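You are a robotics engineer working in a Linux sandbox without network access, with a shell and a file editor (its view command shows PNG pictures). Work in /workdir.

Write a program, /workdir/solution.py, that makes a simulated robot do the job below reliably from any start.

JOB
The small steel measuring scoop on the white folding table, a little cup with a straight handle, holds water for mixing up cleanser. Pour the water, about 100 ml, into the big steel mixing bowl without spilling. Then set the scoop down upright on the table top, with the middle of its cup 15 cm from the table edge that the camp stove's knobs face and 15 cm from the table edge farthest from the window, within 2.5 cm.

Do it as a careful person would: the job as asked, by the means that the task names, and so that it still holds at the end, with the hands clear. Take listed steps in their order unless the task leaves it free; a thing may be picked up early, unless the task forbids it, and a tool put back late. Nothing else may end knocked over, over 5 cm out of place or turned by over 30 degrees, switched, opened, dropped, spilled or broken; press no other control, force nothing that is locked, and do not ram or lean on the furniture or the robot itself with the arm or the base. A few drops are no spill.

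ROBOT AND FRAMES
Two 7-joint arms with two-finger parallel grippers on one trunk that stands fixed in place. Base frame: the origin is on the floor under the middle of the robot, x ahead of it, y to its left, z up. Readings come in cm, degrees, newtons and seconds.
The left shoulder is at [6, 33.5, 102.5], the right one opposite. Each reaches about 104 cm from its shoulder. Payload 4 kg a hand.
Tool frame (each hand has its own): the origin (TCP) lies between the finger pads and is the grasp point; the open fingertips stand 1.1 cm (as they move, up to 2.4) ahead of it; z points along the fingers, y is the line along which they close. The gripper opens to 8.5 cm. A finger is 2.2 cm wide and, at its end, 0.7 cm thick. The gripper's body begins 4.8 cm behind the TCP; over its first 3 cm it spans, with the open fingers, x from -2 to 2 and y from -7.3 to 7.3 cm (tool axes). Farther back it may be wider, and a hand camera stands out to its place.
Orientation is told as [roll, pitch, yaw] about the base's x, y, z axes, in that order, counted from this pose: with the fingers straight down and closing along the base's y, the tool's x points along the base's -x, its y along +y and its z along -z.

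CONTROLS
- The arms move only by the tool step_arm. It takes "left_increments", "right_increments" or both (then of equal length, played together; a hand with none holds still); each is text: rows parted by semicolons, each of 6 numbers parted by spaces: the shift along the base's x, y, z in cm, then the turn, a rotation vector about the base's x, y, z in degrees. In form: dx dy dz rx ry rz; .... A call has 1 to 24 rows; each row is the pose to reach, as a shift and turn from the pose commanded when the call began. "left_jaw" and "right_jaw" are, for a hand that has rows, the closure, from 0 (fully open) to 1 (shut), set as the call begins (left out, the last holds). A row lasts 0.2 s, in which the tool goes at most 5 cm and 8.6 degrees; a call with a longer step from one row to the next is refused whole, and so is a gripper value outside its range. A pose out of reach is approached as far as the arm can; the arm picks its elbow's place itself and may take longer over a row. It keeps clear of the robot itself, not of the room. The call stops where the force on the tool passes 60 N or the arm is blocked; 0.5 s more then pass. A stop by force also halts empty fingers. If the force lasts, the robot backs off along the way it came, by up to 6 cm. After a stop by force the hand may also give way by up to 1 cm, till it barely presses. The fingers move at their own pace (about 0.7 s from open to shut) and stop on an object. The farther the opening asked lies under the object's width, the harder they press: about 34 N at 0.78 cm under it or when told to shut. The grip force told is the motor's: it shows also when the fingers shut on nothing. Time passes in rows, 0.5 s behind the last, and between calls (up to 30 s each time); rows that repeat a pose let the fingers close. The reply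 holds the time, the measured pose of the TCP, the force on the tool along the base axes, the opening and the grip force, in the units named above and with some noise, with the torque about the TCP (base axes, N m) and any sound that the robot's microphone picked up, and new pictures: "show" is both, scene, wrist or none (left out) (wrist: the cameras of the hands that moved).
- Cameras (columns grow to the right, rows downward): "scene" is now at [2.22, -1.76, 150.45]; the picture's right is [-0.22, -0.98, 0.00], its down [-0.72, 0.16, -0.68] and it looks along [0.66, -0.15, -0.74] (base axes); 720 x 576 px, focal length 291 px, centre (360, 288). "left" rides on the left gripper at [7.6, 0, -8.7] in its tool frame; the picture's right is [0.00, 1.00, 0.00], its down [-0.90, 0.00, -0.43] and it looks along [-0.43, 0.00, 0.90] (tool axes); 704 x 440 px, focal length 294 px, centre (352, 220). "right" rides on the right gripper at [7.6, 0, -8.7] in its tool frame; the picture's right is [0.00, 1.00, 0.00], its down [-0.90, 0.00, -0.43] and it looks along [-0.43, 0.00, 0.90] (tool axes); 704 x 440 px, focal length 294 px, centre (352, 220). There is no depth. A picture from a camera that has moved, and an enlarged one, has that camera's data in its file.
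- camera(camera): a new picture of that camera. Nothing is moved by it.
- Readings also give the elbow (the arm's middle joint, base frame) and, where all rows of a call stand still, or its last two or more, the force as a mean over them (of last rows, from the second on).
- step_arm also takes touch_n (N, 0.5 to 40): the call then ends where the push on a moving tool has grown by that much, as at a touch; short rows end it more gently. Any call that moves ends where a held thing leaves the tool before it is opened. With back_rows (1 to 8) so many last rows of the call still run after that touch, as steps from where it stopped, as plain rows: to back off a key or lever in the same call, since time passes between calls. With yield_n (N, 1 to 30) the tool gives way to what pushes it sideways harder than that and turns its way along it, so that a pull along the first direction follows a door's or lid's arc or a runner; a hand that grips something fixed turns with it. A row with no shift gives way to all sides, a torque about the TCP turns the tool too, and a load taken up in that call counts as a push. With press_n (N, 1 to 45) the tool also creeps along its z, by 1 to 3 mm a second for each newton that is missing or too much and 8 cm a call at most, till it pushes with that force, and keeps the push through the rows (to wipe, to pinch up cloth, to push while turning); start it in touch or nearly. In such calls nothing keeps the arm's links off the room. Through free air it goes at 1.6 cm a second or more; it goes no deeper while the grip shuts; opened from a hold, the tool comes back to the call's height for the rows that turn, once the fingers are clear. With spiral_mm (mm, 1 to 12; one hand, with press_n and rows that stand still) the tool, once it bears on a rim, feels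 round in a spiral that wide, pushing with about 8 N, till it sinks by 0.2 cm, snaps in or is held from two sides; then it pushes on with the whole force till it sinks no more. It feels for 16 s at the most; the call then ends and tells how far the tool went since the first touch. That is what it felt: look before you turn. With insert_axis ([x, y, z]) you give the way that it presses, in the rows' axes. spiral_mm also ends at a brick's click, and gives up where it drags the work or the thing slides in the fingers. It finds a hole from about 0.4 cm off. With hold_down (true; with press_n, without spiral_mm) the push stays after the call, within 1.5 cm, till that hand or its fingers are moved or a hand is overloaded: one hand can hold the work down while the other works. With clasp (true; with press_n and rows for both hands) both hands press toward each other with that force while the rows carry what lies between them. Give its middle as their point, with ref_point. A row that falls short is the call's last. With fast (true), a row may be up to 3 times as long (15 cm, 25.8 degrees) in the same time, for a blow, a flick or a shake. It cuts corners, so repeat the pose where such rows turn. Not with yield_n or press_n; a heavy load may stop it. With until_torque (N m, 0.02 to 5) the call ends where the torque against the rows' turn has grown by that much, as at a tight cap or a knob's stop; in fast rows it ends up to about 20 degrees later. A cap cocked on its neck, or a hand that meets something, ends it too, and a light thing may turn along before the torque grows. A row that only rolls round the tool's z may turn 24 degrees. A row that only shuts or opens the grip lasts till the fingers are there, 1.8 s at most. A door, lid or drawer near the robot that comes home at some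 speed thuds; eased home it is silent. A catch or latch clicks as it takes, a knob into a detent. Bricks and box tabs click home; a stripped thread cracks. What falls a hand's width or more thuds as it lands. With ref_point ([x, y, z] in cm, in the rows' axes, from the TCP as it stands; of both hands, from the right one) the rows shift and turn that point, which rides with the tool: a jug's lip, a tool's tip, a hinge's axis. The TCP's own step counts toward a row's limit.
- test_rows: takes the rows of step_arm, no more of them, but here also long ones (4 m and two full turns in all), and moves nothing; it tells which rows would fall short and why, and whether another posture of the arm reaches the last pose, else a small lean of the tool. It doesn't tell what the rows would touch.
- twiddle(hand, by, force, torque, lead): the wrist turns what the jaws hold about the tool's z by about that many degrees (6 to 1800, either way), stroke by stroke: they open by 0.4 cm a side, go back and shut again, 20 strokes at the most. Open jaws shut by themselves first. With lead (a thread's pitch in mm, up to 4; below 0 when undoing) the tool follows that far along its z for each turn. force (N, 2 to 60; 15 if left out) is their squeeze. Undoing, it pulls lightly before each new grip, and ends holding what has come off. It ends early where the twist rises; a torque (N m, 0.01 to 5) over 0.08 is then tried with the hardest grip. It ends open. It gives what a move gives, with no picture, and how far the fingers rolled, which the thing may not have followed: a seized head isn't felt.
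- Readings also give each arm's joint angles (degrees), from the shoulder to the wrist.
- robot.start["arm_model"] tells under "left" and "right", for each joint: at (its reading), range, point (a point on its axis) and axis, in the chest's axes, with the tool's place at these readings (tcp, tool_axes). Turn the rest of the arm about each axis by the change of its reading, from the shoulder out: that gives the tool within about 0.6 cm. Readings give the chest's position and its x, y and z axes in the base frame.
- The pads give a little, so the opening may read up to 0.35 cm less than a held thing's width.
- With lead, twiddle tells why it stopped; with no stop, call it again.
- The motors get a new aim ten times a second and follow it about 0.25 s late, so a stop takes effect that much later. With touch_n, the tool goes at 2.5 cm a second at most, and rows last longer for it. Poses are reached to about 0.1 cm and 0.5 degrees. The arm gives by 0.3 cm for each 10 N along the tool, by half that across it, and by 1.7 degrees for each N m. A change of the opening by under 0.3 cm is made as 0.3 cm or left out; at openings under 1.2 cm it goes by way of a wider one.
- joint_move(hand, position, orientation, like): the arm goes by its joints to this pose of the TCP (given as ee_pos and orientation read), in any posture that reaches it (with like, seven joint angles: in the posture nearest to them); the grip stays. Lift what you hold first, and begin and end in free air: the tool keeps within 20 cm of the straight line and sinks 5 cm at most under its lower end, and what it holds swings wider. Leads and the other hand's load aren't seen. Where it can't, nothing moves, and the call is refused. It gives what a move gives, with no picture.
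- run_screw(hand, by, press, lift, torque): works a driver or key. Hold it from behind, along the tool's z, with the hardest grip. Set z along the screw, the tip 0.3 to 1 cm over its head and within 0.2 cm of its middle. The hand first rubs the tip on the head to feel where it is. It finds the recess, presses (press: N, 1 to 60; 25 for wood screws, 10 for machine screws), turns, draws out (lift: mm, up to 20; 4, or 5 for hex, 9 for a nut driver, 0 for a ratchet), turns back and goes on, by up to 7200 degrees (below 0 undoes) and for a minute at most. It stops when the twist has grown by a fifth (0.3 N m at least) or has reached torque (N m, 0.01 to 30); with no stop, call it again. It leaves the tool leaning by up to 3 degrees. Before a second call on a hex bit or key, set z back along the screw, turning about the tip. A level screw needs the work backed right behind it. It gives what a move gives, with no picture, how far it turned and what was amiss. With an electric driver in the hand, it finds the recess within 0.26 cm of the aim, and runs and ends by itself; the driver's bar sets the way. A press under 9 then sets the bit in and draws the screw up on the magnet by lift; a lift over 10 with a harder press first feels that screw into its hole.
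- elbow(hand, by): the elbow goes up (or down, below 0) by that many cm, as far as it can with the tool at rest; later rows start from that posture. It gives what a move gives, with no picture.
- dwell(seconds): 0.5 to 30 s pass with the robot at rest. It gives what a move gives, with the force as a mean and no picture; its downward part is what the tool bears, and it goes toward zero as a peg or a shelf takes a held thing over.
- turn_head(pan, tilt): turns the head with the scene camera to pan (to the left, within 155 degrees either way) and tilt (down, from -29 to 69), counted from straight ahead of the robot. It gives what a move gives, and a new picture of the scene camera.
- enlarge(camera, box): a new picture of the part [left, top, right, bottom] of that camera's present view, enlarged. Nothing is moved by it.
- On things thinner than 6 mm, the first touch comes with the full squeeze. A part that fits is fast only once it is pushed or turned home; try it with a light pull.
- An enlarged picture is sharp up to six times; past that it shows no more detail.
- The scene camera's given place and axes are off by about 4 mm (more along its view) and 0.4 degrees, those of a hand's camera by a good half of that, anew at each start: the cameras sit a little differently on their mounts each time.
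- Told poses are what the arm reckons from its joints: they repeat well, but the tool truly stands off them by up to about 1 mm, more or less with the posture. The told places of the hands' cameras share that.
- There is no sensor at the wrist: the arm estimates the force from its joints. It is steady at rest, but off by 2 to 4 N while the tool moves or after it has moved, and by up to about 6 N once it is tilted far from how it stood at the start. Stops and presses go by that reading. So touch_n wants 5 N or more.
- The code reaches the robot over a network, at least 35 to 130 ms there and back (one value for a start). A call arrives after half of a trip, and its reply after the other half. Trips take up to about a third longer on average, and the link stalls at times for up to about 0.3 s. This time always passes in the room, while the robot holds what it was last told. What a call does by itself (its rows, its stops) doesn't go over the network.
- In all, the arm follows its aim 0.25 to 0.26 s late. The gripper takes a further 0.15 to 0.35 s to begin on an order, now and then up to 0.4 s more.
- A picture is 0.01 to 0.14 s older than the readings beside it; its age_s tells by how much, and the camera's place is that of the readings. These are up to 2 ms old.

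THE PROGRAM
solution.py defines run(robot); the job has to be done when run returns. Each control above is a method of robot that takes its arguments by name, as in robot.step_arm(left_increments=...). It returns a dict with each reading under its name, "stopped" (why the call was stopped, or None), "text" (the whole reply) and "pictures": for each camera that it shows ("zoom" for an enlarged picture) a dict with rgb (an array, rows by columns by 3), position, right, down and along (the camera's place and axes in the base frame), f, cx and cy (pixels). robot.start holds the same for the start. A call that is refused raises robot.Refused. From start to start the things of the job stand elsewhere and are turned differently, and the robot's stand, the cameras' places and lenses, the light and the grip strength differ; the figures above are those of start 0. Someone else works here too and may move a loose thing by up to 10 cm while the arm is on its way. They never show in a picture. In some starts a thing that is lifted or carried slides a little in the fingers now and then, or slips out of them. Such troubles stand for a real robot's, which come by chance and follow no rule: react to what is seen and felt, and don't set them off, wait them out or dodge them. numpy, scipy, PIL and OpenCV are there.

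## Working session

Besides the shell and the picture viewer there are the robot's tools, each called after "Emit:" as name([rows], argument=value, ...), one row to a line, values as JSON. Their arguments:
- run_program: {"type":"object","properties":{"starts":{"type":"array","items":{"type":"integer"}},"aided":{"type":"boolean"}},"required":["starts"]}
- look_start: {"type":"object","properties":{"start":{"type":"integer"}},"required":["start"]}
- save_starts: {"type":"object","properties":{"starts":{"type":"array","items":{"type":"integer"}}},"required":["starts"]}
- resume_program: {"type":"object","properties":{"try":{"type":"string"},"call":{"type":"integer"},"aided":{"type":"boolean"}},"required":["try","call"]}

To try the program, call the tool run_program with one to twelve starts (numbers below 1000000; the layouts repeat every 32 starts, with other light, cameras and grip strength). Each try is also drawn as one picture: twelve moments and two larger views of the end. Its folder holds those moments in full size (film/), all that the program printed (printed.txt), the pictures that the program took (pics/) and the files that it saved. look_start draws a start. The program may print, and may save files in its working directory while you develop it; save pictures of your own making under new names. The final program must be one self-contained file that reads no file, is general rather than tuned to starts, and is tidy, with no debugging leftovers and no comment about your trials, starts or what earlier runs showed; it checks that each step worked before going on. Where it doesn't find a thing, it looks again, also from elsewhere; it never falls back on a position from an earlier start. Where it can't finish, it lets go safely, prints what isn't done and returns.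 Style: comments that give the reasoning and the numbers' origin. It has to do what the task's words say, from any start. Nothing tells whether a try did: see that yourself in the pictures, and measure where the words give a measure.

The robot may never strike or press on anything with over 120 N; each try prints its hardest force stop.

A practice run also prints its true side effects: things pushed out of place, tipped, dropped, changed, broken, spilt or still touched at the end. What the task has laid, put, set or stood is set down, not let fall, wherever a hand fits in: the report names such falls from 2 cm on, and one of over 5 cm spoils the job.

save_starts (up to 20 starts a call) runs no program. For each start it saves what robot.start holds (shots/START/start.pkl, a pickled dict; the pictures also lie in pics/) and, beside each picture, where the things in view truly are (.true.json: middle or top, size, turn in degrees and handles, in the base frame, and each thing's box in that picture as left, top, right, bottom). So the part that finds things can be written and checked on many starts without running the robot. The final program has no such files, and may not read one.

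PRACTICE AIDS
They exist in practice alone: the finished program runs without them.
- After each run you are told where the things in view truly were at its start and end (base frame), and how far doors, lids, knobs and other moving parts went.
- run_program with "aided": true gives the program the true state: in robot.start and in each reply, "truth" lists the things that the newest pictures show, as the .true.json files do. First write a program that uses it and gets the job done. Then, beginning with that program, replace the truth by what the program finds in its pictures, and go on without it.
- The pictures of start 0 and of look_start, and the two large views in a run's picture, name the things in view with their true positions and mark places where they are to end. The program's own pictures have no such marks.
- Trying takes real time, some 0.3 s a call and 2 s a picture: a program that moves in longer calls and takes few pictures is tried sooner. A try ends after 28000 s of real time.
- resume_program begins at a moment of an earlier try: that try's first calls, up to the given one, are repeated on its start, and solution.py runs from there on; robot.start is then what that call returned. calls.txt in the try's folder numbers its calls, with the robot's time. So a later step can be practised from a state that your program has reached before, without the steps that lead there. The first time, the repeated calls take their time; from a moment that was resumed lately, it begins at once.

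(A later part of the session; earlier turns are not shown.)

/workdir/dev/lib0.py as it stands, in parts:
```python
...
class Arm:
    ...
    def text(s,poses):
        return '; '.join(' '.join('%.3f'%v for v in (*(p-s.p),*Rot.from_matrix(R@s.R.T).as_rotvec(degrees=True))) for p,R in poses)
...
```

```bash
cd /workdir && sed -n 1,480p solution.py
```

```text
"""Pour the scoop's water into the mixing bowl, then stand the scoop on its spot.

The head camera finds the table's near corner. The right hand's camera then finds the table's
edges, the stove, the bowl and the scoop, and checks every step. The scoop is taken round its cup:
its handle is thin and flat, and the water's weight on that lever would turn it in the pads.

Lengths are in cm and angles in degrees, in the base frame unless said otherwise.
"""
import itertools
from contextlib import suppress
from dataclasses import dataclass, replace

import cv2
import numpy as np
from scipy.spatial.transform import Rotation

UP = np.array([0.0, 0.0, 1.0])

# Measured sizes of the things. Their places all come from the pictures.
TABLE_Z = 74.0
TABLE_WIDTH = 88.0
CUP_R, CUP_FOOT_R, CUP_H = 3.93, 3.6, 5.2
HANDLE_END = 12.4                      # from the cup's axis; the handle lies level with the rim
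BOWL_R, BOWL_H = 14.3, 7.7
BOWL_MOUTH_R = 13.0                    # inside the rim's flange
BOWL_FLOOR_R, BOWL_FLOOR_H = 10.0, 0.4
STOVE_H, KNOB_H, KNOB_OUT, KNOB_R = 10.0, 7.0, 2.3, 2.1
IGNITER_H, IGNITER_R = 5.2, 0.8
KNOB_PITCH = 9.1                       # a knob sits this far to either side of the igniter
POT_SETBACK = 3.5                      # the pot and the wind shields begin this far behind the front

GOAL = 15.0                            # from both edges, as the job says
GOAL_SLACK = 1.5                       # the job's 2.5 cm less 1 cm for the camera's error

# From the robot's description.
SHOULDER = np.array([6.0, -33.5, 102.5])
HAND_CAMERA = np.array([7.6, 0.0, -8.7])
TOOL_DOWN = np.diag([-1.0, 1.0, -1.0])  # the tool's axes at roll = pitch = yaw = 0
FULL_OPENING = 8.5
PALM_EDGE = np.array([2.0, 0.0, -4.8])  # the palm hides what lies below this in the hand's picture
WRIST_BACK = 31.0                      # TCP to wrist, by the arm model
EASY_REACH = 67.0                      # shoulder to wrist; the arm is straight at 73.5
ELBOW_UP = [5, 18, -20, 82, 0, 60, 20]  # a posture with every joint far from its ends
PARK = np.array([30.0, 48.0, 118.0])   # the left hand: by its shoulder, off the table and the view

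# The rim's middle in the tool frame. Here the rim bears on the pads' rear corner and the fingertips
# curl on to the wall: two contacts a finger, so the cup cannot swing. Any deeper, its taper would
# squeeze it out over the pads' edge. It clears the palm and can slide 3.5 cm before it is lost.
GRIP = np.array([1.0, 0.0, -2.2])
HELD_WIDTH = (7.5, 8.1)                # the cup's 7.7 to 7.9 cm, less the pads' give
HEADROOM = 2.0                         # over the bowl's rim; no more, as low falls splash least
CARRY_Z = TABLE_Z + BOWL_H + HEADROOM + CUP_H
FULL_TIP = 108.0                       # well past level, so that the last of the water runs out
SEEN = 0.6                             # an outline that is there scores about 0.8, clutter up to 0.5


class Trouble(Exception):
    """The job cannot go on."""


class Dropped(Exception):
    """The scoop is not, or no longer, in the fingers."""


# ---------------------------------------------------------------- geometry

def heading(az):
    a = np.radians(az)
    return np.stack([np.cos(a), np.sin(a), np.zeros_like(a)], -1)


def azimuth(v):
    return np.degrees(np.arctan2(v[1], v[0]))


def wrap(angle):
    return (angle + 180) % 360 - 180


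def level_distance(a, b):
    return np.linalg.norm((a - b)[..., :2], axis=-1)


def at_height(point, z):
    return np.array([point[0], point[1], z])


def turn(axis, angle):
    return Rotation.from_rotvec(np.radians(angle) * axis).as_matrix()


def turn_between(start, end):
    return Rotation.from_matrix(end @ start.T).as_rotvec(degrees=True)


def tool_axes(az, dip):
    """Fingers pointing toward `az` and `dip` below level, closing level, the camera on top."""
    c, s = np.cos(np.radians(dip)), np.sin(np.radians(dip))
    z, x = c * heading(az) - s * UP, s * heading(az) + c * UP
    return np.column_stack([x, np.cross(z, x), z])


def lattice(*ranges):
    """All combinations of the (first, last, step) ranges."""
    axes = np.meshgrid(*[np.arange(a, b + 1e-6, step) for a, b, step in ranges], indexing="ij")
    return np.stack(axes, -1).reshape(-1, len(ranges))


def outside(*gaps):
    """Distance to a solid, given the distances beyond each of its faces; below 0 inside."""
    gaps = np.array(gaps)
    return np.where(gaps.max(0) > 0, np.linalg.norm(np.maximum(gaps, 0), axis=0), gaps.max(0))


def finger_points():
    """The open fingers in the tool frame: 4.26 cm from the middle, widening to 7.3 at the knuckles."""
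    back = np.linspace(-1.1, 8.7, 21)
    outer = np.interp(back, [-1.1, 0.5, 2, 3.7, 8.7], [5, 5.3, 6, 7.3, 7])
    wide = np.interp(back, [-1.1, 2, 3.7], [1.1, 1.35, 1.95])
    return np.array([(i * w, side * y, -b) for b, o, w in zip(back, outer, wide)
                     for y in np.linspace(4.26, o, 3) for i in (-1, 0, 1) for side in (-1, 1)])


def box_points(middle, half):
    return np.array(middle) + lattice(*[(-h, h, h / 2) for h in half])


CIRCLE = heading(np.arange(0, 360, 6.0))
FINGERS = finger_points()
HAND = np.vstack([FINGERS,
                  box_points((-5.1, 0, -9.5), (1.4, 2.1, 2.3)),    # the housing under the palm
                  box_points((8.1, 0, -9.8), (2.4, 2.1, 2.0)),     # the camera
                  box_points((5.8, 0, -16.5), (2.0, 4.7, 1.5)),    # the module behind it
                  box_points((0, 0, -18), (4.5, 4.5, 9.0))])       # the wrist


@dataclass
class Table:
    """The corner nearest the robot, and the table's axes.

    `along` runs on the edge that the knobs face, toward the window; `across` runs on the edge
    farthest from the window, toward the stove. Its front stands `stove` cm in, and its igniter
    `igniter` cm along.
    """
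    corner: np.ndarray
    az: float
    stove: float = np.nan
    igniter: float = np.nan

    @property
    def along(self):
        return heading(self.az)

    @property
    def across(self):
        return heading(self.az + 90)

    def point(self, u, v, height=0.0):
        return (self.corner + np.multiply.outer(u, self.along) + np.multiply.outer(v, self.across)
                + height * UP)

    def place_of(self, point):
        return np.array([(point - self.corner) @ self.along, (point - self.corner) @ self.across])


@dataclass
class Scene:
    """The middles of the cup's and the bowl's rims, and where the scoop's handle points."""
    cup: np.ndarray
    handle: float
    bowl: np.ndarray


@dataclass
class Hold:
    """How the scoop sits in the hand."""
    rim: np.ndarray        # the rim's middle in the tool frame
    dip: float             # the tool's dip at which the cup is level
    handle: float          # the handle's direction, counted from the tool's

    @classmethod
    def planned(cls, dip, handle):
        return cls(GRIP, dip, handle)

    def tool_pose(self, rim, az):
        """The tool's pose that has the cup level with its rim's middle at `rim`."""
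        axes = tool_axes(az, self.dip)
        return rim - axes @ self.rim, axes

    def outline(self):
        """The rim, the foot and the handle's end in the tool frame."""
        points = np.vstack([CUP_R * CIRCLE, CUP_FOOT_R * CIRCLE - CUP_H * UP,
                            HANDLE_END * heading(self.handle)])
        return self.rim + points @ tool_axes(0, self.dip)


# ---------------------------------------------------------------- pictures

def project(pic, points):
    """Array coordinates (column, row) of points; pixel middles lie at whole numbers."""
    d = points - pic["position"]
    scale = pic["f"] / np.maximum(d @ pic["along"], 1e-3)
    return np.stack([pic["cx"] + scale * (d @ pic["right"]),
                     pic["cy"] + scale * (d @ pic["down"])], -1) - 0.5


def pixels_per_cm(pic, point):
    return pic["f"] / max((point - pic["position"]) @ pic["along"], 5.0)


def lookup(image, where):
    """The image's values at a 2-D array of coordinates; NaN outside the picture."""
    where = np.clip(where, -10, 3000).astype(np.float32)
    return cv2.remap(image, where[..., 0], where[..., 1], cv2.INTER_LINEAR,
                     borderMode=cv2.BORDER_CONSTANT, borderValue=[np.nan] * 3)


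def sample(pic, image, points):
    return lookup(image, project(pic, points))


def blur(image, sigma):
    return cv2.GaussianBlur(image.astype(np.float32), (0, 0), sigma)


def whiteness(pic):
    """The weakest colour channel: high on the white top, low on wood, floor, towel and stove."""
    return blur(pic["rgb"].min(2), 0.9)


def edge_field(pic, spread, faint):
    """Edge directions as doubled angles, of length near 1 wherever an edge is stronger than `faint`.

    Polished steel is darker than its surroundings in one light and brighter in the next, so only
    an edge's direction counts, not its sign; the logarithm takes the exposure out.
    """
    gy, gx = np.gradient(np.log(blur(pic["rgb"], 0.8) + 25), axis=(0, 1))
    cos, sin, power = (blur(a.mean(2), spread)
                       for a in (gx * gx - gy * gy, 2 * gx * gy, gx * gx + gy * gy))
    return np.dstack([cos, sin]) / (power + faint ** 2)[..., None]


def outline_score(pic, field, curves, least=0.35):
    """How well edges follow each curve (N x K x 3), from -1 to 1, over the part that is in view.

    A curve of which less than the share `least` is in view loses in proportion.
    """
    scores = []
    for part in np.array_split(curves, len(curves) // 4000 + 1):
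        where = project(pic, part)
        tangent = np.gradient(where, axis=1)
        way = (tangent[..., 0] + 1j * tangent[..., 1]) ** 2
        way /= abs(way) + 1e-9
        edges = lookup(field, where)
        fit = -(edges[..., 0] * way.real + edges[..., 1] * way.imag)
        scores.append(np.nansum(fit, 1) / np.maximum(np.isfinite(fit).sum(1), least * fit.shape[1]))
    return np.concatenate(scores)


def ring_scores(pic, middles, radius, slack, hidden):
    """Scores of level rings about `middles`; edges are spread to bridge a misfit of `slack` cm."""
    spread = 0.5 * slack * pic["f"] / (pic["position"][2] - middles[0, 2])
    field = edge_field(pic, max(spread, 0.7), 0.03)
    field[hidden] = np.nan
    return outline_score(pic, field, middles[:, None] + radius * CIRCLE)


def covered(pic, *solids):
    """Mask of the pixels that lie behind any of the solids (arrays of points)."""
    mask = np.zeros(pic["rgb"].shape[:2], np.uint8)
    for points in solids:
        ahead = points[(points - pic["position"]) @ pic["along"] > 1]
        cv2.fillConvexPoly(mask, cv2.convexHull(project(pic, ahead).astype(np.int32)), 1)
    return cv2.dilate(mask, np.ones((9, 9), np.uint8)) > 0


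def robust_fit(terms, values, first, last):
    """Least squares that drops outliers as its tolerance shrinks from `first` to `last`."""
    weight = np.ones(len(values))
    for tolerance in np.geomspace(first, last, 10):
        x = np.linalg.lstsq(terms * weight[:, None], values * weight, rcond=None)[0]
        miss = terms @ x - values
        weight = 1 / np.sqrt(1 + (miss / tolerance) ** 4)
    return x, abs(miss) < 3 * last


def find_corner(pic):
    """The white top's corner that points at the robot, to about 2 cm and 3 degrees; or None."""
    image = np.log(whiteness(pic) + 15)
    span = np.arange(-45, 100.0)
    best, found = 0.45, None      # two clean edges score 0.8, the cap on each step below
    for az in np.arange(-90, 1, 3.0):
        frame = Table(TABLE_Z * UP, az)
        top = sample(pic, image, frame.point(span[:, None], span[None, :]))
        legs = []
        for view in (top, top.T):
            # A rise to white that lasts, averaged over the 25 cm of edge after the rounded corner.
            rise = np.zeros_like(view)
            rise[:, 3:-3] = (np.minimum(view[:, 4:-2], view[:, 6:])
                             - np.maximum(view[:, 2:-4], view[:, :-6]))
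            total = np.cumsum(np.clip(np.nan_to_num(rise), -0.3, 0.8), 0)
            leg = np.zeros_like(view)
            leg[:-28] = (total[28:] - total[3:-25]) / 25
            legs.append(leg)
        score = np.minimum(legs[0], legs[1].T)
        i, j = np.unravel_index(score.argmax(), score.shape)
        if score[i, j] > best:
            best, found = score[i, j], Table(frame.point(span[i], span[j]), az)
    return found


def measure_table(pic, table):
    """Fit the two edges and the stove's front, or return None.

    The camera has to be over the table: from outside, the top's white side would pass for top.
    """
    image = whiteness(pic)
    front, side = np.arange(4, 45.0), np.arange(4, 30.0)
    on_front = np.arange(len(front) + len(side)) < len(front)
    terms = np.column_stack([~on_front, on_front, np.r_[front, -side]]).astype(float)
    for reach in (5, 2, 1):
        inward = np.arange(-reach, reach, 0.05)
        cuts = sample(pic, image, np.vstack([table.point(front[:, None], inward[None]),
                                             table.point(inward[None], side[:, None])]))
        rise = np.nan_to_num(cuts[:, 8:] - cuts[:, :-8])
        clear = rise.max(1) > 30      # grey levels: far over the grain, far under white against floor
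        if clear.sum() < 20:
            return None
        (du, dv, daz), good = robust_fit(terms[clear], inward[rise.argmax(1) + 4][clear], reach, 0.1)
        table = Table(table.point(du, dv), table.az + np.degrees(daz))
    if min(good[on_front[clear]].sum(), good[~on_front[clear]].sum()) < 12:
        return None
    # The black stove ends the white strip. That it runs along this edge shows which edge is which.
    depth = np.arange(GOAL, TABLE_WIDTH / 2, 0.25)
    cuts = sample(pic, image, table.point(front[:, None], depth[None]))
    profile = np.median(np.nan_to_num(cuts, nan=255), 0)
    dark = profile < 0.45 * profile[0]
    if not dark.any():
        return None
    stove = depth[dark.argmax()]
    # The igniter is the one red thing on the stove's front, and it tells where the knobs are.
    along = np.arange(0, TABLE_WIDTH, 0.2)
    rgb = sample(pic, blur(pic["rgb"], 1.5), table.point(along[None], stove - 0.7, IGNITER_H))[0]
    return replace(table, stove=stove, igniter=along[np.nanargmax(rgb[:, 0] - 1.5 * rgb[:, 1])])


def find_bowl(pic, table, hidden, last=None):
    """The middle of the bowl's rim on the strip before the stove, or None.

    A half-hidden rim will do if, of all the strip, it fits best where the bowl was `last` seen.
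    """
    places = lattice((5, TABLE_WIDTH - 5, 0.5), (0, table.stove - BOWL_R + 4, 0.5))
    middles = table.point(*places.T, BOWL_H)
    scores = ring_scores(pic, middles, BOWL_R, 0.5, hidden)
    best = middles[scores.argmax()]
    return best if scores.max() > SEEN or (last is not None and level_distance(best, last) < 2) else None


def cup_candidates(pic, table, bowl, hidden):
    """The three likeliest places of the cup's rim: before the stove, or fallen into the bowl."""
    places = lattice((1, TABLE_WIDTH - 1, 0.25), (1, table.stove - 2, 0.25))
    middles = table.point(*places.T, CUP_H)
    out = level_distance(middles, bowl)
    middles = np.vstack([middles[out > BOWL_R], middles[out < BOWL_FLOOR_R - 2] + BOWL_FLOOR_H * UP])
    scores = ring_scores(pic, middles, CUP_R, 0.25, hidden)
    for _ in range(3):
        best = middles[scores.argmax()]
        yield best
        scores[level_distance(middles, best) < CUP_R] = -1


def find_cup(pic, near, reach, hidden):
    """The middle of the standing cup's rim within `reach` of `near`, or None.

    Only an upright cup shows a ring of this size at this height.
    """
    middles = near + lattice((-reach, reach, 0.1), (-reach, reach, 0.1), (0, 0, 1))
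    scores = ring_scores(pic, middles, CUP_R, 0.2, hidden)      # the rim's own thickness
    if scores.max() < SEEN:
        return None
    cup = middles[scores.argmax()]
    image, spokes = blur(pic["rgb"].mean(2), 0.7), heading(np.arange(0, 360, 3.0))
    terms = np.column_stack([spokes[:, :2], np.ones(len(spokes))])
    for band in (0.3, 0.15):
        # The sharpest step on each spoke; the radius is left free, so the rim's thickness cancels.
        out = np.linspace(-band, band, 41)
        cuts = sample(pic, image, cup + (CUP_R + out)[None, :, None] * spokes[:, None])
        step = np.nan_to_num(abs(cuts[:, 4:] - cuts[:, :-4]))
        (dx, dy, _), _ = robust_fit(terms, out[step.argmax(1) + 2], band, 0.05)
        cup = cup + [dx, dy, 0]
    return cup


def find_handle(pic, cup):
    """The direction in which both edges of a strip 1.6 to 2 cm wide run off the cup, or None."""
    field = edge_field(pic, 0.08 * pixels_per_cm(pic, cup), 0.006)
    az = np.arange(360.0)
    out, half = np.linspace(CUP_R + 0.9, HANDLE_END - 1.1, 30), np.linspace(0.8, 1.0, 30)
    spine = cup - 0.2 * UP + out[:, None] * heading(az)[:, None]
    aside = heading(az + 90)[:, None]
    scores = np.max([np.minimum(*[outline_score(pic, field, spine + (shift + edge[:, None]) * aside, 0.7)
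                                  for edge in (half, -half)])
                     for shift in (-0.2, 0, 0.2)], 0)      # the cup's place is no surer than that
    best = sum(np.roll(scores, k) for k in range(-2, 3)).argmax()
    # Steel against the bowl's steel scores only 0.5; a round thing with no handle stays under 0.3.
    return az[best] if scores[best] > 0.45 else None


def finger_offset(pic, tcp, axes):
    """How far along the tool's y the middle between the open fingertips seems to lie.

    The camera's given place is off by about as much as the 0.33 cm that the open fingers leave
    on each side of the cup. The fingertips mirror each other, so their mirror line shows the error.
    """
    field = edge_field(pic, 0.7, 0.04)
    middle = tcp + 0.3 * axes[:, 2]
    (column, row), scale = project(pic, middle), pixels_per_cm(pic, middle)
    out, rows = np.meshgrid(np.arange(3.8, 6.2, 0.04), row + np.arange(-2, 1.5, 0.04) * scale)
    shifts = np.arange(-0.8, 0.8, 0.01)
    match = []
    for shift in shifts:
        right, left = (lookup(field, np.dstack([column + (shift + s * out) * scale, rows]))
                       for s in (1, -1))
        match.append(np.nansum(right * left * [1, -1]))
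    return shifts[np.argmax(match)]


def find_hold(pic, tcp, axes, hold):
    """The hold as the picture shows it, to about 0.5 cm and 5 degrees.

    Between flat pads the cup can only slide in their plane and pivot about the closing line:
    its rim shows the slide, and its floor's place within the rim shows the pivot.
    """
    best = np.array([0, 0, hold.dip])
    for spread, ranges in ((1.5, [(-2, 3.6, 0.15), (-3.4, 2, 0.2), (-25, 25, 5)]),
                           (1.2, [(-0.3, 0.3, 0.05), (-0.4, 0.4, 0.1), (-5, 5, 1)])):
        field = edge_field(pic, spread, 0.035)
        field[int(project(pic, tcp + axes @ PALM_EDGE)[1]):] = np.nan
        tries = best + lattice(*ranges)
        x, z, dip = tries.T
        c, s, zero = np.cos(np.radians(dip)), np.sin(np.radians(dip)), np.zeros_like(dip)
        up, ahead = np.stack([c, zero, -s], -1)[:, None], np.stack([s, zero, c], -1)[:, None]
        circle = CIRCLE[:, :1] * ahead + CIRCLE[:, 1:2] * [0, 1, 0]
        middle = np.stack([x, zero + hold.rim[1], z], -1)[:, None]
        rim, floor = (outline_score(pic, field, tcp + ring @ axes.T) for ring in
                      (middle + CUP_R * circle, middle - (CUP_H - 0.15) * up + CUP_FOOT_R * circle))
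        # The floor lies in shade and under water, so it counts half. The water's edge looks as good
        # as a rim that has slid down, so a slide has to score 0.1 more than the hold as it was.
        slide = np.hypot(x - hold.rim[0], z - hold.rim[2])
        change = 0.05 * np.minimum(slide, 2) + 0.002 * abs(dip - hold.dip)
        best = tries[(rim + 0.5 * floor - change).argmax()]
    return Hold(np.array([best[0], hold.rim[1], best[1]]), best[2], hold.handle)


def bowl_tint(pic, bowl, hidden):
    """How much bluer the bowl's floor is than its wall. A layer of water adds about 0.08."""
    rgb = pic["rgb"].astype(np.float32) + 5
    tint = np.log(rgb[..., 2] / rgb[..., 0])
    tint[hidden | (pic["rgb"].max(2) > 235)] = np.nan      # glare has no colour
    means = []
    for radii, depth in ((np.arange(1, 6.5, 0.2), BOWL_H - BOWL_FLOOR_H),
                         (np.arange(12, 12.8, 0.2), 1.3)):
        values = sample(pic, tint, bowl - depth * UP + radii[:, None, None] * CIRCLE)
        means.append(np.nanmedian(values) if np.isfinite(values).any() else np.nan)
    return means[0] - means[1]


# ---------------------------------------------------------------- planning

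def bowl_clearance(points, scene):
    """The bowl counts as a solid drum, unless the scoop is in it: then its wall counts as a cone."""
    out, height = level_distance(points, scene.bowl), points[..., 2] - TABLE_Z
    if level_distance(scene.cup, scene.bowl) > BOWL_R:
        return outside(out - BOWL_R, height - BOWL_H)
    wall = np.interp(height, [BOWL_FLOOR_H, BOWL_H], [BOWL_FLOOR_R, BOWL_MOUTH_R])
    return outside(wall - out, height - BOWL_H)


def clearance(points, table, scene):
    """The least distance from the points to the table, stove, pot, bowl and the scoop's handle."""
```

```bash
cd /workdir && sed -n 480,1000p solution.py
```

```text
    """The least distance from the points to the table, stove, pot, bowl and the scoop's handle."""
    behind = (points - table.corner) @ table.across - table.stove
    from_igniter = abs((points - table.corner) @ table.along - table.igniter)
    beside_controls = np.minimum(from_igniter - IGNITER_R, abs(from_igniter - KNOB_PITCH) - KNOB_R)
    height = points[..., 2] - TABLE_Z
    out, aside, over = ((points - scene.cup) @ way
                        for way in (heading(scene.handle), heading(scene.handle + 90), UP))
    return np.min([height + 0.5,      # the table's height is known better than the things' places
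                   outside(-behind - KNOB_OUT, height - KNOB_H, beside_controls),
                   outside(-behind, height - STOVE_H),
                   POT_SETBACK - behind,
                   bowl_clearance(points, scene),
                   outside(-out, out - HANDLE_END, abs(aside) - 1, abs(over + 0.2) - 0.2)])


def plan_grips(table, scene):
    """Directions and holds with which the open hand can slide in along its fingers, best first."""
    plans = []
    for az, dip in itertools.product(table.az + 90 + np.arange(-80, 66, 5), range(55, 86, 5)):
        hold = Hold.planned(dip, wrap(scene.handle - az))
        tcp, axes = hold.tool_pose(scene.cup, az)
        swept = HAND - np.array([0, 1, 2, 4, 7, 11])[:, None, None] * UP
        gap = clearance(tcp + swept @ axes.T, table, scene)
        reach = np.linalg.norm(tcp + 10 * UP - WRIST_BACK * axes[:, 2] - SHOULDER)
        # Room comes first, up to 1.2 cm (twice the error of the places). Then: a dip at which the
        # camera looks straight down, an easy reach, and a handle that is out of the way of pouring
        # to the right, which keeps the right arm's wrist on the side away from the stove.
        cost = (4 * max(0, 1.2 - gap) + abs(dip - 65) / 25 + max(0, reach - EASY_REACH) / 2
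                + abs(wrap(az - azimuth(scene.cup - SHOULDER))) / 60
                + (not 40 <= hold.handle % 360 <= 225) + max(0, 40 - abs(hold.handle)) / 20)
        if gap > 0.25:                # half the spacing of the hand's points
            plans.append((cost, az, hold))
    return [plan[1:] for plan in sorted(plans, key=lambda plan: plan[0])]


def pour_poses(hold, spot, lip_az, tips):
    """Tool poses that tip the cup by `tips` about its lip, which stays over `spot`.

    The lip lies at `lip_az` from the tool's direction, between two fingers, so the water misses
    them. Tipping alone would swing the wrist far round; a turn about the vertical makes up for
    that, so that the hand keeps pointing away from the shoulder, give or take 30 degrees.
    """
    level, hinge = tool_axes(0, hold.dip), heading(lip_az + 90)
    lip = hold.rim + CUP_R * heading(lip_az) @ level
    swing = -30 * np.sign(lip_az) - azimuth(turn(hinge, FULL_TIP) @ level[:, 2])
    points = np.vstack([HAND, hold.outline()]) - lip
    poses = []
    for tip in tips:
        axes = turn(UP, azimuth(spot - SHOULDER) + swing * tip / FULL_TIP) @ turn(hinge, tip) @ level
        height = HEADROOM - (points @ axes[2]).min()
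        poses.append((spot + height * UP - axes @ lip, axes))
    return poses


# ---------------------------------------------------------------- the arm

class Arm:
    """One arm, moved by poses of its tool in the base frame."""

    def __init__(self, robot, hand):
        self.robot, self.hand = robot, hand
        self.read(robot.start)

    def read(self, reply):
        self.tcp = np.array(reply[self.hand + "_ee_pos"], float)
        angles = reply[self.hand + "_orientation"]
        self.axes = Rotation.from_euler("xyz", angles, degrees=True).as_matrix() @ TOOL_DOWN
        self.width = reply[self.hand + "_gripper_width"]
        self.squeeze = reply[self.hand + "_grasp_force"]

    def rows(self, poses):
        text = "; ".join(" ".join(f"{x:.3f}" for x in (*(tcp - self.tcp), *turn_between(self.axes, axes)))
                         for tcp, axes in poses)
        return {self.hand + "_increments": text}

    def is_at(self, tcp, axes):
        return np.linalg.norm(tcp - self.tcp) < 0.8 and np.linalg.norm(turn_between(self.axes, axes)) < 3

    def reaches(self, poses):
        return "fall short" not in self.robot.test_rows(**self.rows(poses))["text"]

    def play(self, poses, **options):
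        """Go through the poses, one a row. False if the arm was stopped or fell short."""
        for first in range(0, len(poses), 24):
            part = poses[first:first + 24]
            reply = self.robot.step_arm(**self.rows(part), **options)
            self.read(reply)
            if reply["stopped"] or not self.is_at(*part[-1]):
                return False
        return True

    def go(self, tcp, axes=None, step=4.0, swing=8.0, **options):
        """Go straight, easing in and out, by at most `step` cm and `swing` degrees a row."""
        shift = tcp - self.tcp
        spin = np.zeros(3) if axes is None else turn_between(self.axes, axes)
        count = int(np.pi / 2 * max(np.linalg.norm(shift) / step, np.linalg.norm(spin) / swing)) + 2
        shares = (1 - np.cos(np.pi * np.arange(1, count + 1) / count)) / 2
        return self.play([(self.tcp + s * shift, turn(spin, s) @ self.axes) for s in shares], **options)

    def go_by_joints(self, tcp, axes, **options):
        angles = Rotation.from_matrix(axes @ TOOL_DOWN).as_euler("xyz", degrees=True)
        try:
            self.read(self.robot.joint_move(hand=self.hand, position=tcp.tolist(),
                                            orientation=angles.tolist(), **options))
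        except self.robot.Refused:
            return False
        return self.is_at(tcp, axes)

    def open_to(self, width):
        self.play([(self.tcp, self.axes)] * 3, **{self.hand + "_jaw": 1 - width / FULL_OPENING})

    def wait(self, seconds):
        self.read(self.robot.dwell(seconds=seconds))

    def look(self):
        return self.robot.camera(camera=self.hand)["pictures"][self.hand]

    def look_closer(self, pic, point, reach):
        """An enlarged picture of what lies within `reach` cm of the point."""
        size = np.array(pic["rgb"].shape[1::-1])
        half = size / 2 * min(1, 2 * reach * pixels_per_cm(pic, point) / size[1])
        middle = np.clip(project(pic, point), half, size - half)
        box = [int(x) for x in (*(middle - half), *(middle + half))]
        return self.robot.enlarge(camera=self.hand, box=box)["pictures"]["zoom"]


# ---------------------------------------------------------------- the job

class Job:
    def __init__(self, robot):
        self.robot = robot
        self.arm = Arm(robot, "right")
        self.table = self.scene = None
        self.hold = None                  # set while the fingers are shut on the scoop
        self.tipped = self.water_seen = self.placed = False
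        self.falls = 0

    # -- looking

    def hidden(self, pic):
        """Mask of the pixels that the fingers and the held scoop cover."""
        if self.hold is None:
            solids = [FINGERS[FINGERS[:, 1] * side > 0] for side in (1, -1)]
        else:
            solids = [np.vstack([FINGERS, self.hold.outline()[:-1]])]
        return covered(pic, *[self.arm.tcp + solid @ self.arm.axes.T for solid in solids])

    def overlook(self, table, along):
        """The pose from which the camera looks straight down on the strip before the stove.

        From 48 cm up it sees about 110 cm along the table; 6 cm in, it is surely over the top and
        the fingers cover only floor. The camera leans 25 degrees to the fingers, hence the dip.
        """
        axes = tool_axes(table.az + 90, 65)
        return table.point(along, 6, 48) - axes @ HAND_CAMERA, axes

    def go_overlook(self, table, along):
        """Go there in the elbow-up posture, from which the grips and the pour are in reach."""
        tcp, axes = self.overlook(table, along)
        if self.arm.tcp[2] < TABLE_Z + 25:
            self.arm.go(at_height(self.arm.tcp, TABLE_Z + 25))
        return self.arm.go_by_joints(tcp, axes, like=ELBOW_UP) or self.arm.go(tcp, axes)

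    def park_left_arm(self):
        left = Arm(self.robot, "left")
        if not (left.go(PARK) or left.go_by_joints(PARK, TOOL_DOWN)):
            raise Trouble("the left arm could not be moved out of the way")

    def find_table(self):
        for pan, tilt in ((0, 52), (25, 52), (-25, 52), (0, 35), (0, 65)):
            rough = find_corner(self.robot.turn_head(pan=pan, tilt=tilt)["pictures"]["scene"])
            if rough is None:
                continue
            for along in (36, 20):
                self.go_overlook(rough, along)
                self.table = measure_table(self.arm.look(), rough)
                if self.table is not None:
                    return
        raise Trouble("the table's corner and the stove were not found")

    def survey(self, views=(36, 22, 50, 12)):
        """Find the bowl and the scoop, looking from one place after another along the table."""
        bowl = None
        for along in views:
            if not self.arm.is_at(*self.overlook(self.table, along)):
                self.go_overlook(self.table, along)
            pic = self.arm.look()
            hidden = self.hidden(pic)
            seen = find_bowl(pic, self.table, hidden)
            bowl = bowl if seen is None else seen
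            if bowl is None:
                continue
            for near in cup_candidates(pic, self.table, bowl, hidden):
                close = self.arm.look_closer(pic, near, HANDLE_END + 1.5)
                # From aside the cup's floor may pass for its rim, up to 3 cm off.
                cup = find_cup(close, near, 3.5, self.hidden(close))
                handle = None if cup is None else find_handle(close, cup)
                if handle is not None:
                    self.scene = Scene(cup, handle, bowl)
                    return
        raise Trouble("the bowl was not found" if bowl is None else "no upright scoop was found")

    def tighten(self):
        """Close on the cup, no farther than it takes to press with 14 N, seven times its weight.

        Fingers that are told to shut would snap after a slipping cup and flick it over.
        """
        for width in (7.4, 7.1, 6.8):
            if self.arm.squeeze < 14 and width < self.arm.width - 0.2:
                self.arm.open_to(width)

    def feel_hold(self):
        """A slack grip may only mean that the tapered cup has crept up, so close a little first."""
        if self.arm.squeeze < 7:
            self.tighten()
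        if self.arm.squeeze < 7:
            raise Dropped

    def check_hold(self):
        """Follow the scoop's sliding in the fingers; returns the picture that showed it."""
        self.feel_hold()
        pic = self.arm.look()
        self.hold = find_hold(pic, self.arm.tcp, self.arm.axes, self.hold)
        return pic

    # -- taking the scoop

    def choose_grip(self):
        for az, hold in plan_grips(self.table, self.scene)[:25]:
            tcp, axes = hold.tool_pose(self.scene.cup, az)
            way = [tcp + 6 * UP - 9 * axes[:, 2], tcp, tcp + (CARRY_Z - self.scene.cup[2]) * UP]
            if self.arm.reaches([(point, axes) for point in way]):
                return az, hold
        raise Trouble("there is no room or reach for the hand at the scoop")

    def cup_if_unmoved(self, pic):
        """The cup's place as this picture shows it; None if the cup or the bowl has been moved."""
        hidden = self.hidden(pic)
        cup, bowl = find_cup(pic, self.scene.cup, 1.5, hidden), find_bowl(pic, self.table, hidden)
        return cup if bowl is None or level_distance(bowl, self.scene.bowl) < 2.5 else None

    def slide_in(self):
        """Bring the open fingers round the cup. False if things are not where the survey saw them."""
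        az, hold = self.choose_grip()
        tcp, axes = hold.tool_pose(self.scene.cup, az)
        # Someone may move things meanwhile, so look from above, and again from 5.5 cm short of the
        # grip, where the fingertips are about to pass the rim.
        above, short = 6 * UP - 9 * axes[:, 2], -5.5 * axes[:, 2]
        for stand_off, step in ((above, 4.0), (short, 2.0)):
            if not self.arm.go(tcp + stand_off, axes, step):
                return False
            pic = self.arm.look()
            cup = self.cup_if_unmoved(pic)
            if cup is None:
                return False
            offset = finger_offset(pic, self.arm.tcp, self.arm.axes)
            tcp = hold.tool_pose(cup - offset * axes[:, 1], az)[0]
        hold = replace(hold, rim=hold.rim + [0, offset, 0])
        if self.arm.go(tcp + short, axes) and self.arm.go(tcp, axes, step=0.8, touch_n=8):
            seen = find_hold(self.arm.look(), self.arm.tcp, self.arm.axes, hold)
            if np.linalg.norm(seen.rim - hold.rim) < 1.5:
                self.hold = seen
                return True
        self.back_out()
        return False

    def pick_up(self):
        """Close the fingers on the standing scoop, looking for it anew after each miss."""
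        for _ in range(5):
            if self.slide_in():
                self.tighten()
                if HELD_WIDTH[0] < self.arm.width < HELD_WIDTH[1]:
                    self.check_hold()
                    return
                self.let_go()
            self.survey()
        raise Trouble("the fingers could not be brought round the scoop")

    def lift(self, over_bowl):
        """Lift it just off the table, then over the bowl's height if asked, checking at each stage.

        If it has used up half its room to slide, it is stood back for a new grip and False is
        returned. Just off the table that is safer still, so there 1 cm of sliding is enough.
        """
        first, low = self.hold, self.rim()
        stages = [(low[2] + 1.5, 1.0), (CARRY_Z, 1.7)]
        for z, limit in stages if over_bowl else stages[:1]:
            self.carry(at_height(low, z), step=0.7)
            self.check_hold()
            if np.linalg.norm(self.hold.rim - first.rim) > limit or abs(self.hold.dip - first.dip) > 18:
                self.stand_at(low)
                return False
        return True

    # -- carrying and pouring

    def rim(self):
        return self.arm.tcp + self.arm.axes @ self.hold.rim

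    def is_aloft(self):
        return self.rim()[2] > TABLE_Z + BOWL_H + 2

    def carry(self, rim, az=None, step=2.5):
        """Move the scoop, level, at 12 cm/s at most and easing in and out, so that it won't slosh."""
        az = azimuth(self.arm.axes[:, 2]) if az is None else az
        self.ensure(self.arm.go(*self.hold.tool_pose(rim, az), step=step, swing=5))

    def ensure(self, arrived):
        if not arrived:
            self.arm.wait(0.5)        # if the scoop is just falling out, let the fingers show it
        self.feel_hold()
        if not arrived:
            raise Trouble("the arm was stopped on its way with the scoop")

    def go_over_bowl(self):
        """Carry the scoop over the bowl, as it stands now; returns the picture taken there."""
        rise = 0
        for _ in range(6):
            az = azimuth(self.scene.bowl - SHOULDER)
            # Short of the middle by so much that the camera sees the bowl's floor beyond the scoop.
            short = np.interp(self.hold.dip, [40, 55, 70], [14, 8, 4]) + rise / 2
            self.carry(at_height(self.scene.bowl, CARRY_Z + rise) - short * heading(az), az)
            pic = self.check_hold()
            bowl = find_bowl(pic, self.table, self.hidden(pic), last=self.scene.bowl)
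            if bowl is None:
                rise = min(rise + 10, 20)
                continue
            stayed = level_distance(bowl, self.scene.bowl) < 2.5
            self.scene.bowl = bowl
            if stayed and rise == 0:
                return pic
            rise = 0
        raise Trouble("the bowl was not found under the scoop")

    def plan_pour(self):
        """The spot and the lip to pour by: the bowl's middle if the arm reaches, else nearer by."""
        side = -1 if 0 <= self.hold.handle % 360 <= 225 else 1      # away from the handle
        toward_robot = -heading(azimuth(self.scene.bowl - SHOULDER))
        for short, lip_az in itertools.product((1.5, 3.5, 5.5), (45 * side, 58 * side)):
            spot = self.scene.bowl + short * toward_robot      # still well over the bowl's floor
            if self.arm.reaches(pour_poses(self.hold, spot, lip_az, np.linspace(0, FULL_TIP, 19))):
                return spot, lip_az
        raise Trouble("the arm cannot tip the scoop over the bowl")

    def pour(self):
        pic = self.go_over_bowl()
        dry = bowl_tint(pic, self.scene.bowl, self.hidden(pic))
        over_bowl = self.arm.tcp, self.arm.axes
        spot, lip_az = self.plan_pour()
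        # The half-filled cup holds its water up to about 35 degrees; from 20 on, tip at 7.5 degrees
        # a second, for a thin stream.
        tips = np.r_[np.arange(0, 20, 3.0), np.arange(20, FULL_TIP + 1, 1.5)]
        poses = pour_poses(self.hold, spot, lip_az, tips)
        self.ensure(self.arm.go(*poses[0], step=1.5, swing=4))
        self.arm.play(poses[1:])
        self.arm.wait(1.5)
        self.check_hold()
        mouth = self.arm.axes @ tool_axes(0, self.hold.dip)[2]
        self.tipped = mouth[2] < 0
        # Come back the same way from wherever the arm got to, and only then judge the pour.
        reached = np.argmin([np.linalg.norm(turn_between(self.arm.axes, axes)) for _, axes in poses])
        self.arm.go(*poses[reached])
        self.ensure(self.arm.play(poses[reached::-2]) and self.arm.go(*over_bowl, step=1.5))
        pic = self.check_hold()
        self.water_seen |= bowl_tint(pic, self.scene.bowl, self.hidden(pic)) - dry > 0.035

    # -- putting it down

    def back_out(self):
        """Draw the open fingers back along their length, the way that passes the handle."""
        self.arm.go(self.arm.tcp - 9 * self.arm.axes[:, 2], step=1.5)

    def let_go(self):
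        self.arm.open_to(FULL_OPENING)
        self.hold = None
        self.back_out()

    def stand_at(self, place):
        """Lower the level scoop on to the table at the place, and let go once the table bears it."""
        for height in (4.0, 1.5):
            self.carry(at_height(place, min(self.rim()[2], TABLE_Z + CUP_H + height)), step=2.0)
            self.check_hold()
        # The fingertips would meet the table with the TCP 1.7 cm up, so the cup must touch before.
        # The force reading wavers in motion: a stop counts where the hold says the foot is down,
        # or where a second try gets no lower.
        for _ in range(6):
            before = self.arm.tcp[2]
            self.arm.go(at_height(self.arm.tcp, TABLE_Z + 1.7), step=0.3, touch_n=6)
            self.feel_hold()
            if self.rim()[2] < TABLE_Z + CUP_H + 0.8 or before - self.arm.tcp[2] < 0.3:
                break
        self.let_go()

    def set_down(self):
        goal = self.table.point(GOAL, GOAL)
        if self.is_aloft():
            self.carry(at_height(goal, CARRY_Z), azimuth(goal - SHOULDER), step=3.5)
            self.check_hold()
        self.stand_at(goal)

    # -- the whole

    def do_round(self):
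        """Pick the scoop up and do what is left. True if that ended with setting it on its spot."""
        self.pick_up()
        # The empty scoop is only shifted if it is near its spot already; else it must clear the bowl.
        near = self.tipped and level_distance(self.rim(), self.table.point(GOAL, GOAL)) < 8
        if not self.lift(over_bowl=not near):
            return False
        if not self.tipped:
            self.pour()
            if not (self.tipped and self.water_seen):
                self.pour()
        self.set_down()
        return True

    def work(self):
        self.park_left_arm()
        self.find_table()
        self.survey()
        for _ in range(8):
            try:
                set_down = self.do_round()
            except Dropped:
                set_down = False
                self.falls += 1
                self.let_go()
            self.survey(views=(30, 18, 45))
            place = self.table.place_of(self.scene.cup)
            self.placed = set_down and np.linalg.norm(place - GOAL) < GOAL_SLACK
            if self.tipped and self.placed:
                print(f"The scoop stands {place[1]:.1f} cm from the knobs' edge "
                      f"and {place[0]:.1f} cm from the edge farthest from the window.")
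                return
        raise Trouble("eight rounds were not enough")

    def give_up(self):
        """Stand a held scoop on its spot, or else right where it is, and lift the hand clear."""
        try:
            if self.hold is not None and self.is_aloft():
                with suppress(Trouble):
                    self.set_down()
            if self.hold is not None:
                self.stand_at(self.rim())
        except Dropped:
            self.let_go()
        if self.table is not None:
            self.go_overlook(self.table, 30)

    def report(self):
        if self.falls:
            print(f"The scoop slipped out of the fingers {self.falls} time(s): water may be spilt.")
        if not self.tipped:
            print("Not done: the scoop has not been emptied into the bowl.")
        elif not self.water_seen:
            print("The scoop was emptied over the bowl, but the water could not be seen in it.")
        else:
            print("The water is in the bowl.")
        if not self.placed:
            print("Not done: the scoop was not seen standing on its spot.")


def run(robot):
    job = Job(robot)
    try:
        job.work()
    except (Trouble, robot.Refused) as why:
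        print("Stopped:", why)
        try:
            job.give_up()
        except (Trouble, Dropped, robot.Refused):
            print("Not done: the hand could not be brought clear.")
    job.report()
```

```bash
cd /workdir && for s in 136 145 135 141 142 129 54 55 62 63 53 59; do echo "== $s"; cat runs/032_start$s/printed.txt | tail -30; done; ls runs/032_start54 runs/032_start54/film; cat dev/an.py | head -60
```

```text
== 136
The scoop stands 15.1 cm from the knobs' edge and 15.3 cm from the edge farthest from the window.
The scoop slipped out of the fingers 1 time(s): water may be spilt.
The water is in the bowl.
== 145
The scoop stands 15.2 cm from the knobs' edge and 15.3 cm from the edge farthest from the window.
The water is in the bowl.
== 135
The scoop stands 15.1 cm from the knobs' edge and 14.9 cm from the edge farthest from the window.
The water is in the bowl.
== 141
The scoop stands 14.9 cm from the knobs' edge and 15.0 cm from the edge farthest from the window.
The water is in the bowl.
== 142
The scoop stands 15.1 cm from the knobs' edge and 15.1 cm from the edge farthest from the window.
The water is in the bowl.
== 129
The scoop stands 15.1 cm from the knobs' edge and 15.0 cm from the edge farthest from the window.
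The water is in the bowl.
== 54
The scoop stands 14.9 cm from the knobs' edge and 15.3 cm from the edge farthest from the window.
The scoop slipped out of the fingers 1 time(s): water may be spilt.
The water is in the bowl.
== 55
The scoop stands 15.0 cm from the knobs' edge and 15.0 cm from the edge farthest from the window.
The water is in the bowl.
== 62
The scoop stands 14.8 cm from the knobs' edge and 14.9 cm from the edge farthest from the window.
The water is in the bowl.
== 63
The scoop stands 14.9 cm from the knobs' edge and 15.1 cm from the edge farthest from the window.
The water is in the bowl.
== 53
The scoop stands 15.1 cm from the knobs' edge and 15.0 cm from the edge farthest from the window.
The water is in the bowl.
== 59
The scoop stands 15.1 cm from the knobs' edge and 15.1 cm from the edge farthest from the window.
The water is in the bowl.
runs/032_start54:
calls.txt
film
film.png
pics
printed.txt
solution.py

runs/032_start54/film:
00_0s.png
01_14s.png
02_33s.png
03_46s.png
04_60s.png
05_81s.png
06_96s.png
07_121s.png
08_137s.png
09_153s.png
10_182s.png
11_199s.png
import sys,glob,pickle,numpy as np; sys.path.insert(0,'dev')
from per import tool_pose,heading,UP,wrap
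def cupc(k): return np.array(k['centre'])+4.3*heading(k['yaw']-180)
def an(run,verbose=False):
    L=pickle.load(open(run+'/log.pkl','rb')); last=None; prev={}; ev=[]; h0=None; worst=(0,0)
    for i,e in enumerate(L):
        if e.get('right_ee_pos'): last=e
        c,b=e['T']['measuring cup'],e['T']['steel mixing bowl']; p,R=tool_pose(last)
        held=(e.get('state') or {}).get('hold') and 7<last['right_gripper_width']<8.2
        if e.get('stopped') and not (e['tag'].endswith('stand_at') and 'left the' not in e['stopped']): ev.append(f"{i} {e['tag']} STOP {e['stopped'][:90]}")
        if e.get('text') and ('out of reach' in e['text'] or 'fall short' in e['text']): ev.append(f"{i} {e['tag']} "+[l for l in e['text'].split('\n') if 'short' in l][0][:130])
        if e.get('text') and 'sound' in e['text']: ev.append(f"{i} {e['tag']} "+[l for l in e['text'].split('\n') if 'sound' in l][0][:100])
        for n,k in (('cup',c),('bowl',b)):
            if k and n in prev and not(n=='cup' and held) and np.linalg.norm(np.array(k['centre'])-prev[n]['centre'])>(0.5 if n=='cup' else 0.3):
                ev.append(f"{i} {e['tag']} t{last['t']} {n} moved {prev[n]['centre']} {prev[n]['yaw']} -> {k['centre']} {k['yaw']} tcp {np.round(p)}")
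            if k: prev[n]=k
        if c and held:
            ih=R.T@(np.array(c['centre'])-p)
            if h0 is None: h0=ih
            worst=max(worst,(round(float(np.linalg.norm(ih-h0)),1),c['tilt'] if 'pour' not in e['tag'] else -1))
        else: h0=None
        if verbose:
            H=(e.get('state') or {}).get('hold')
            print(i,e['name'][:6],e['tag'],last['t'],np.round(p,1),'w',last['right_gripper_width'],c and (c['centre'],c['tilt'],c['foot_top_z'][0]),H and (np.round(H['rim'],1).tolist(),int(H['dip'])),(e.get('stopped') or '')[:30])
    s=''
    K=[e['T']['left burner knob'] for e in L if e['T']['left burner knob']]
    if K and c:
        goal=np.array(K[0]['centre'])-[68.3,19,0]+[49.5,14.2,0]; s='goal err %.1f tilt %s'%(np.linalg.norm((cupc(c)-goal)[:2]),c['tilt'])
    H=[e['state']['hold'] for e in L if (e.get('state') or {}).get('hold')]
    print(run[5:],'t',last['t'],s,'slide',worst,'grip',H and (int(H[0]['dip']),int(H[0]['handle'])),'|',open(run+'/printed.txt').read().replace('\n',' ').replace('The scoop stands','').replace("cm from the knobs' edge and",'').replace('cm from the edge farthest from the window.','')[:200])
    for x in ev: print('    ',x)
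if __name__=='__main__':
    for r in sorted(glob.glob('runs/'+sys.argv[1]+'*')): an(r,len(sys.argv)>2)
```

```bash
cd /workdir && python3 -c "
from PIL import Image
im=Image.open('runs/032_start145/film.png'); print(im.size)
"
```

```text
(1280, 1000)
```

View /workdir/runs/032_start145/film.png

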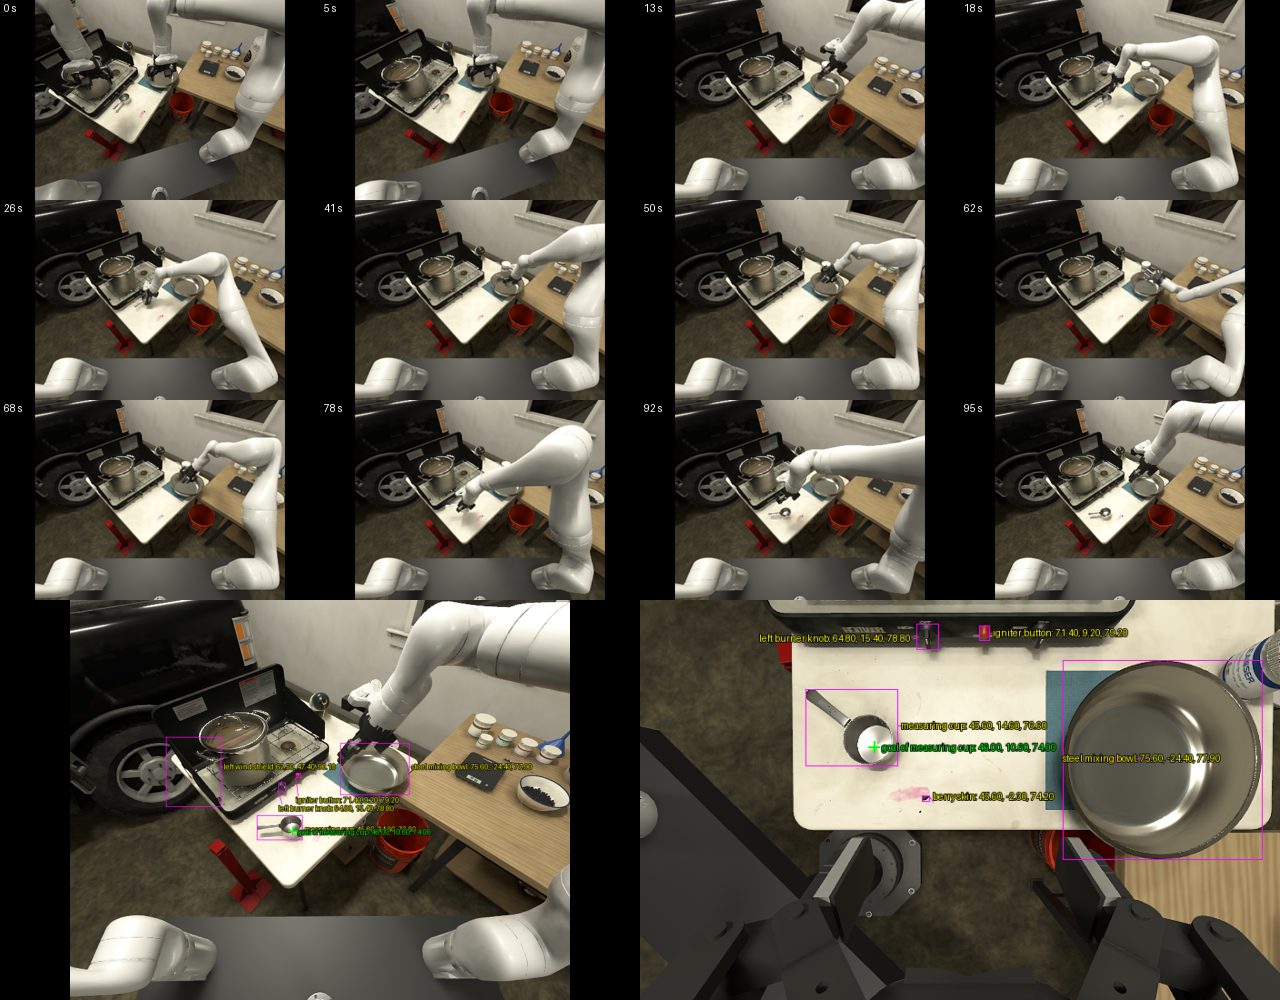

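```bash
cd /workdir && python3 -c "
from PIL import Image, ImageDraw
S=[136,145,135,141,142,129,54,55,62,63,53,59]
for k in range(2):
    sheet=Image.new('RGB',(1280,1200))
    for i,s in enumerate(S[6*k:6*k+6]):
        im=Image.open(f'runs/032_start{s}/film.png').crop((640,600,1280,1000))
        ImageDraw.Draw(im).text((5,385),str(s),fill=(255,255,255))
        sheet.paste(im,(640*(i%2),400*(i//2)))
    sheet.save(f'dev/end032_{k}.png')
"
```

```text
(no output)
```

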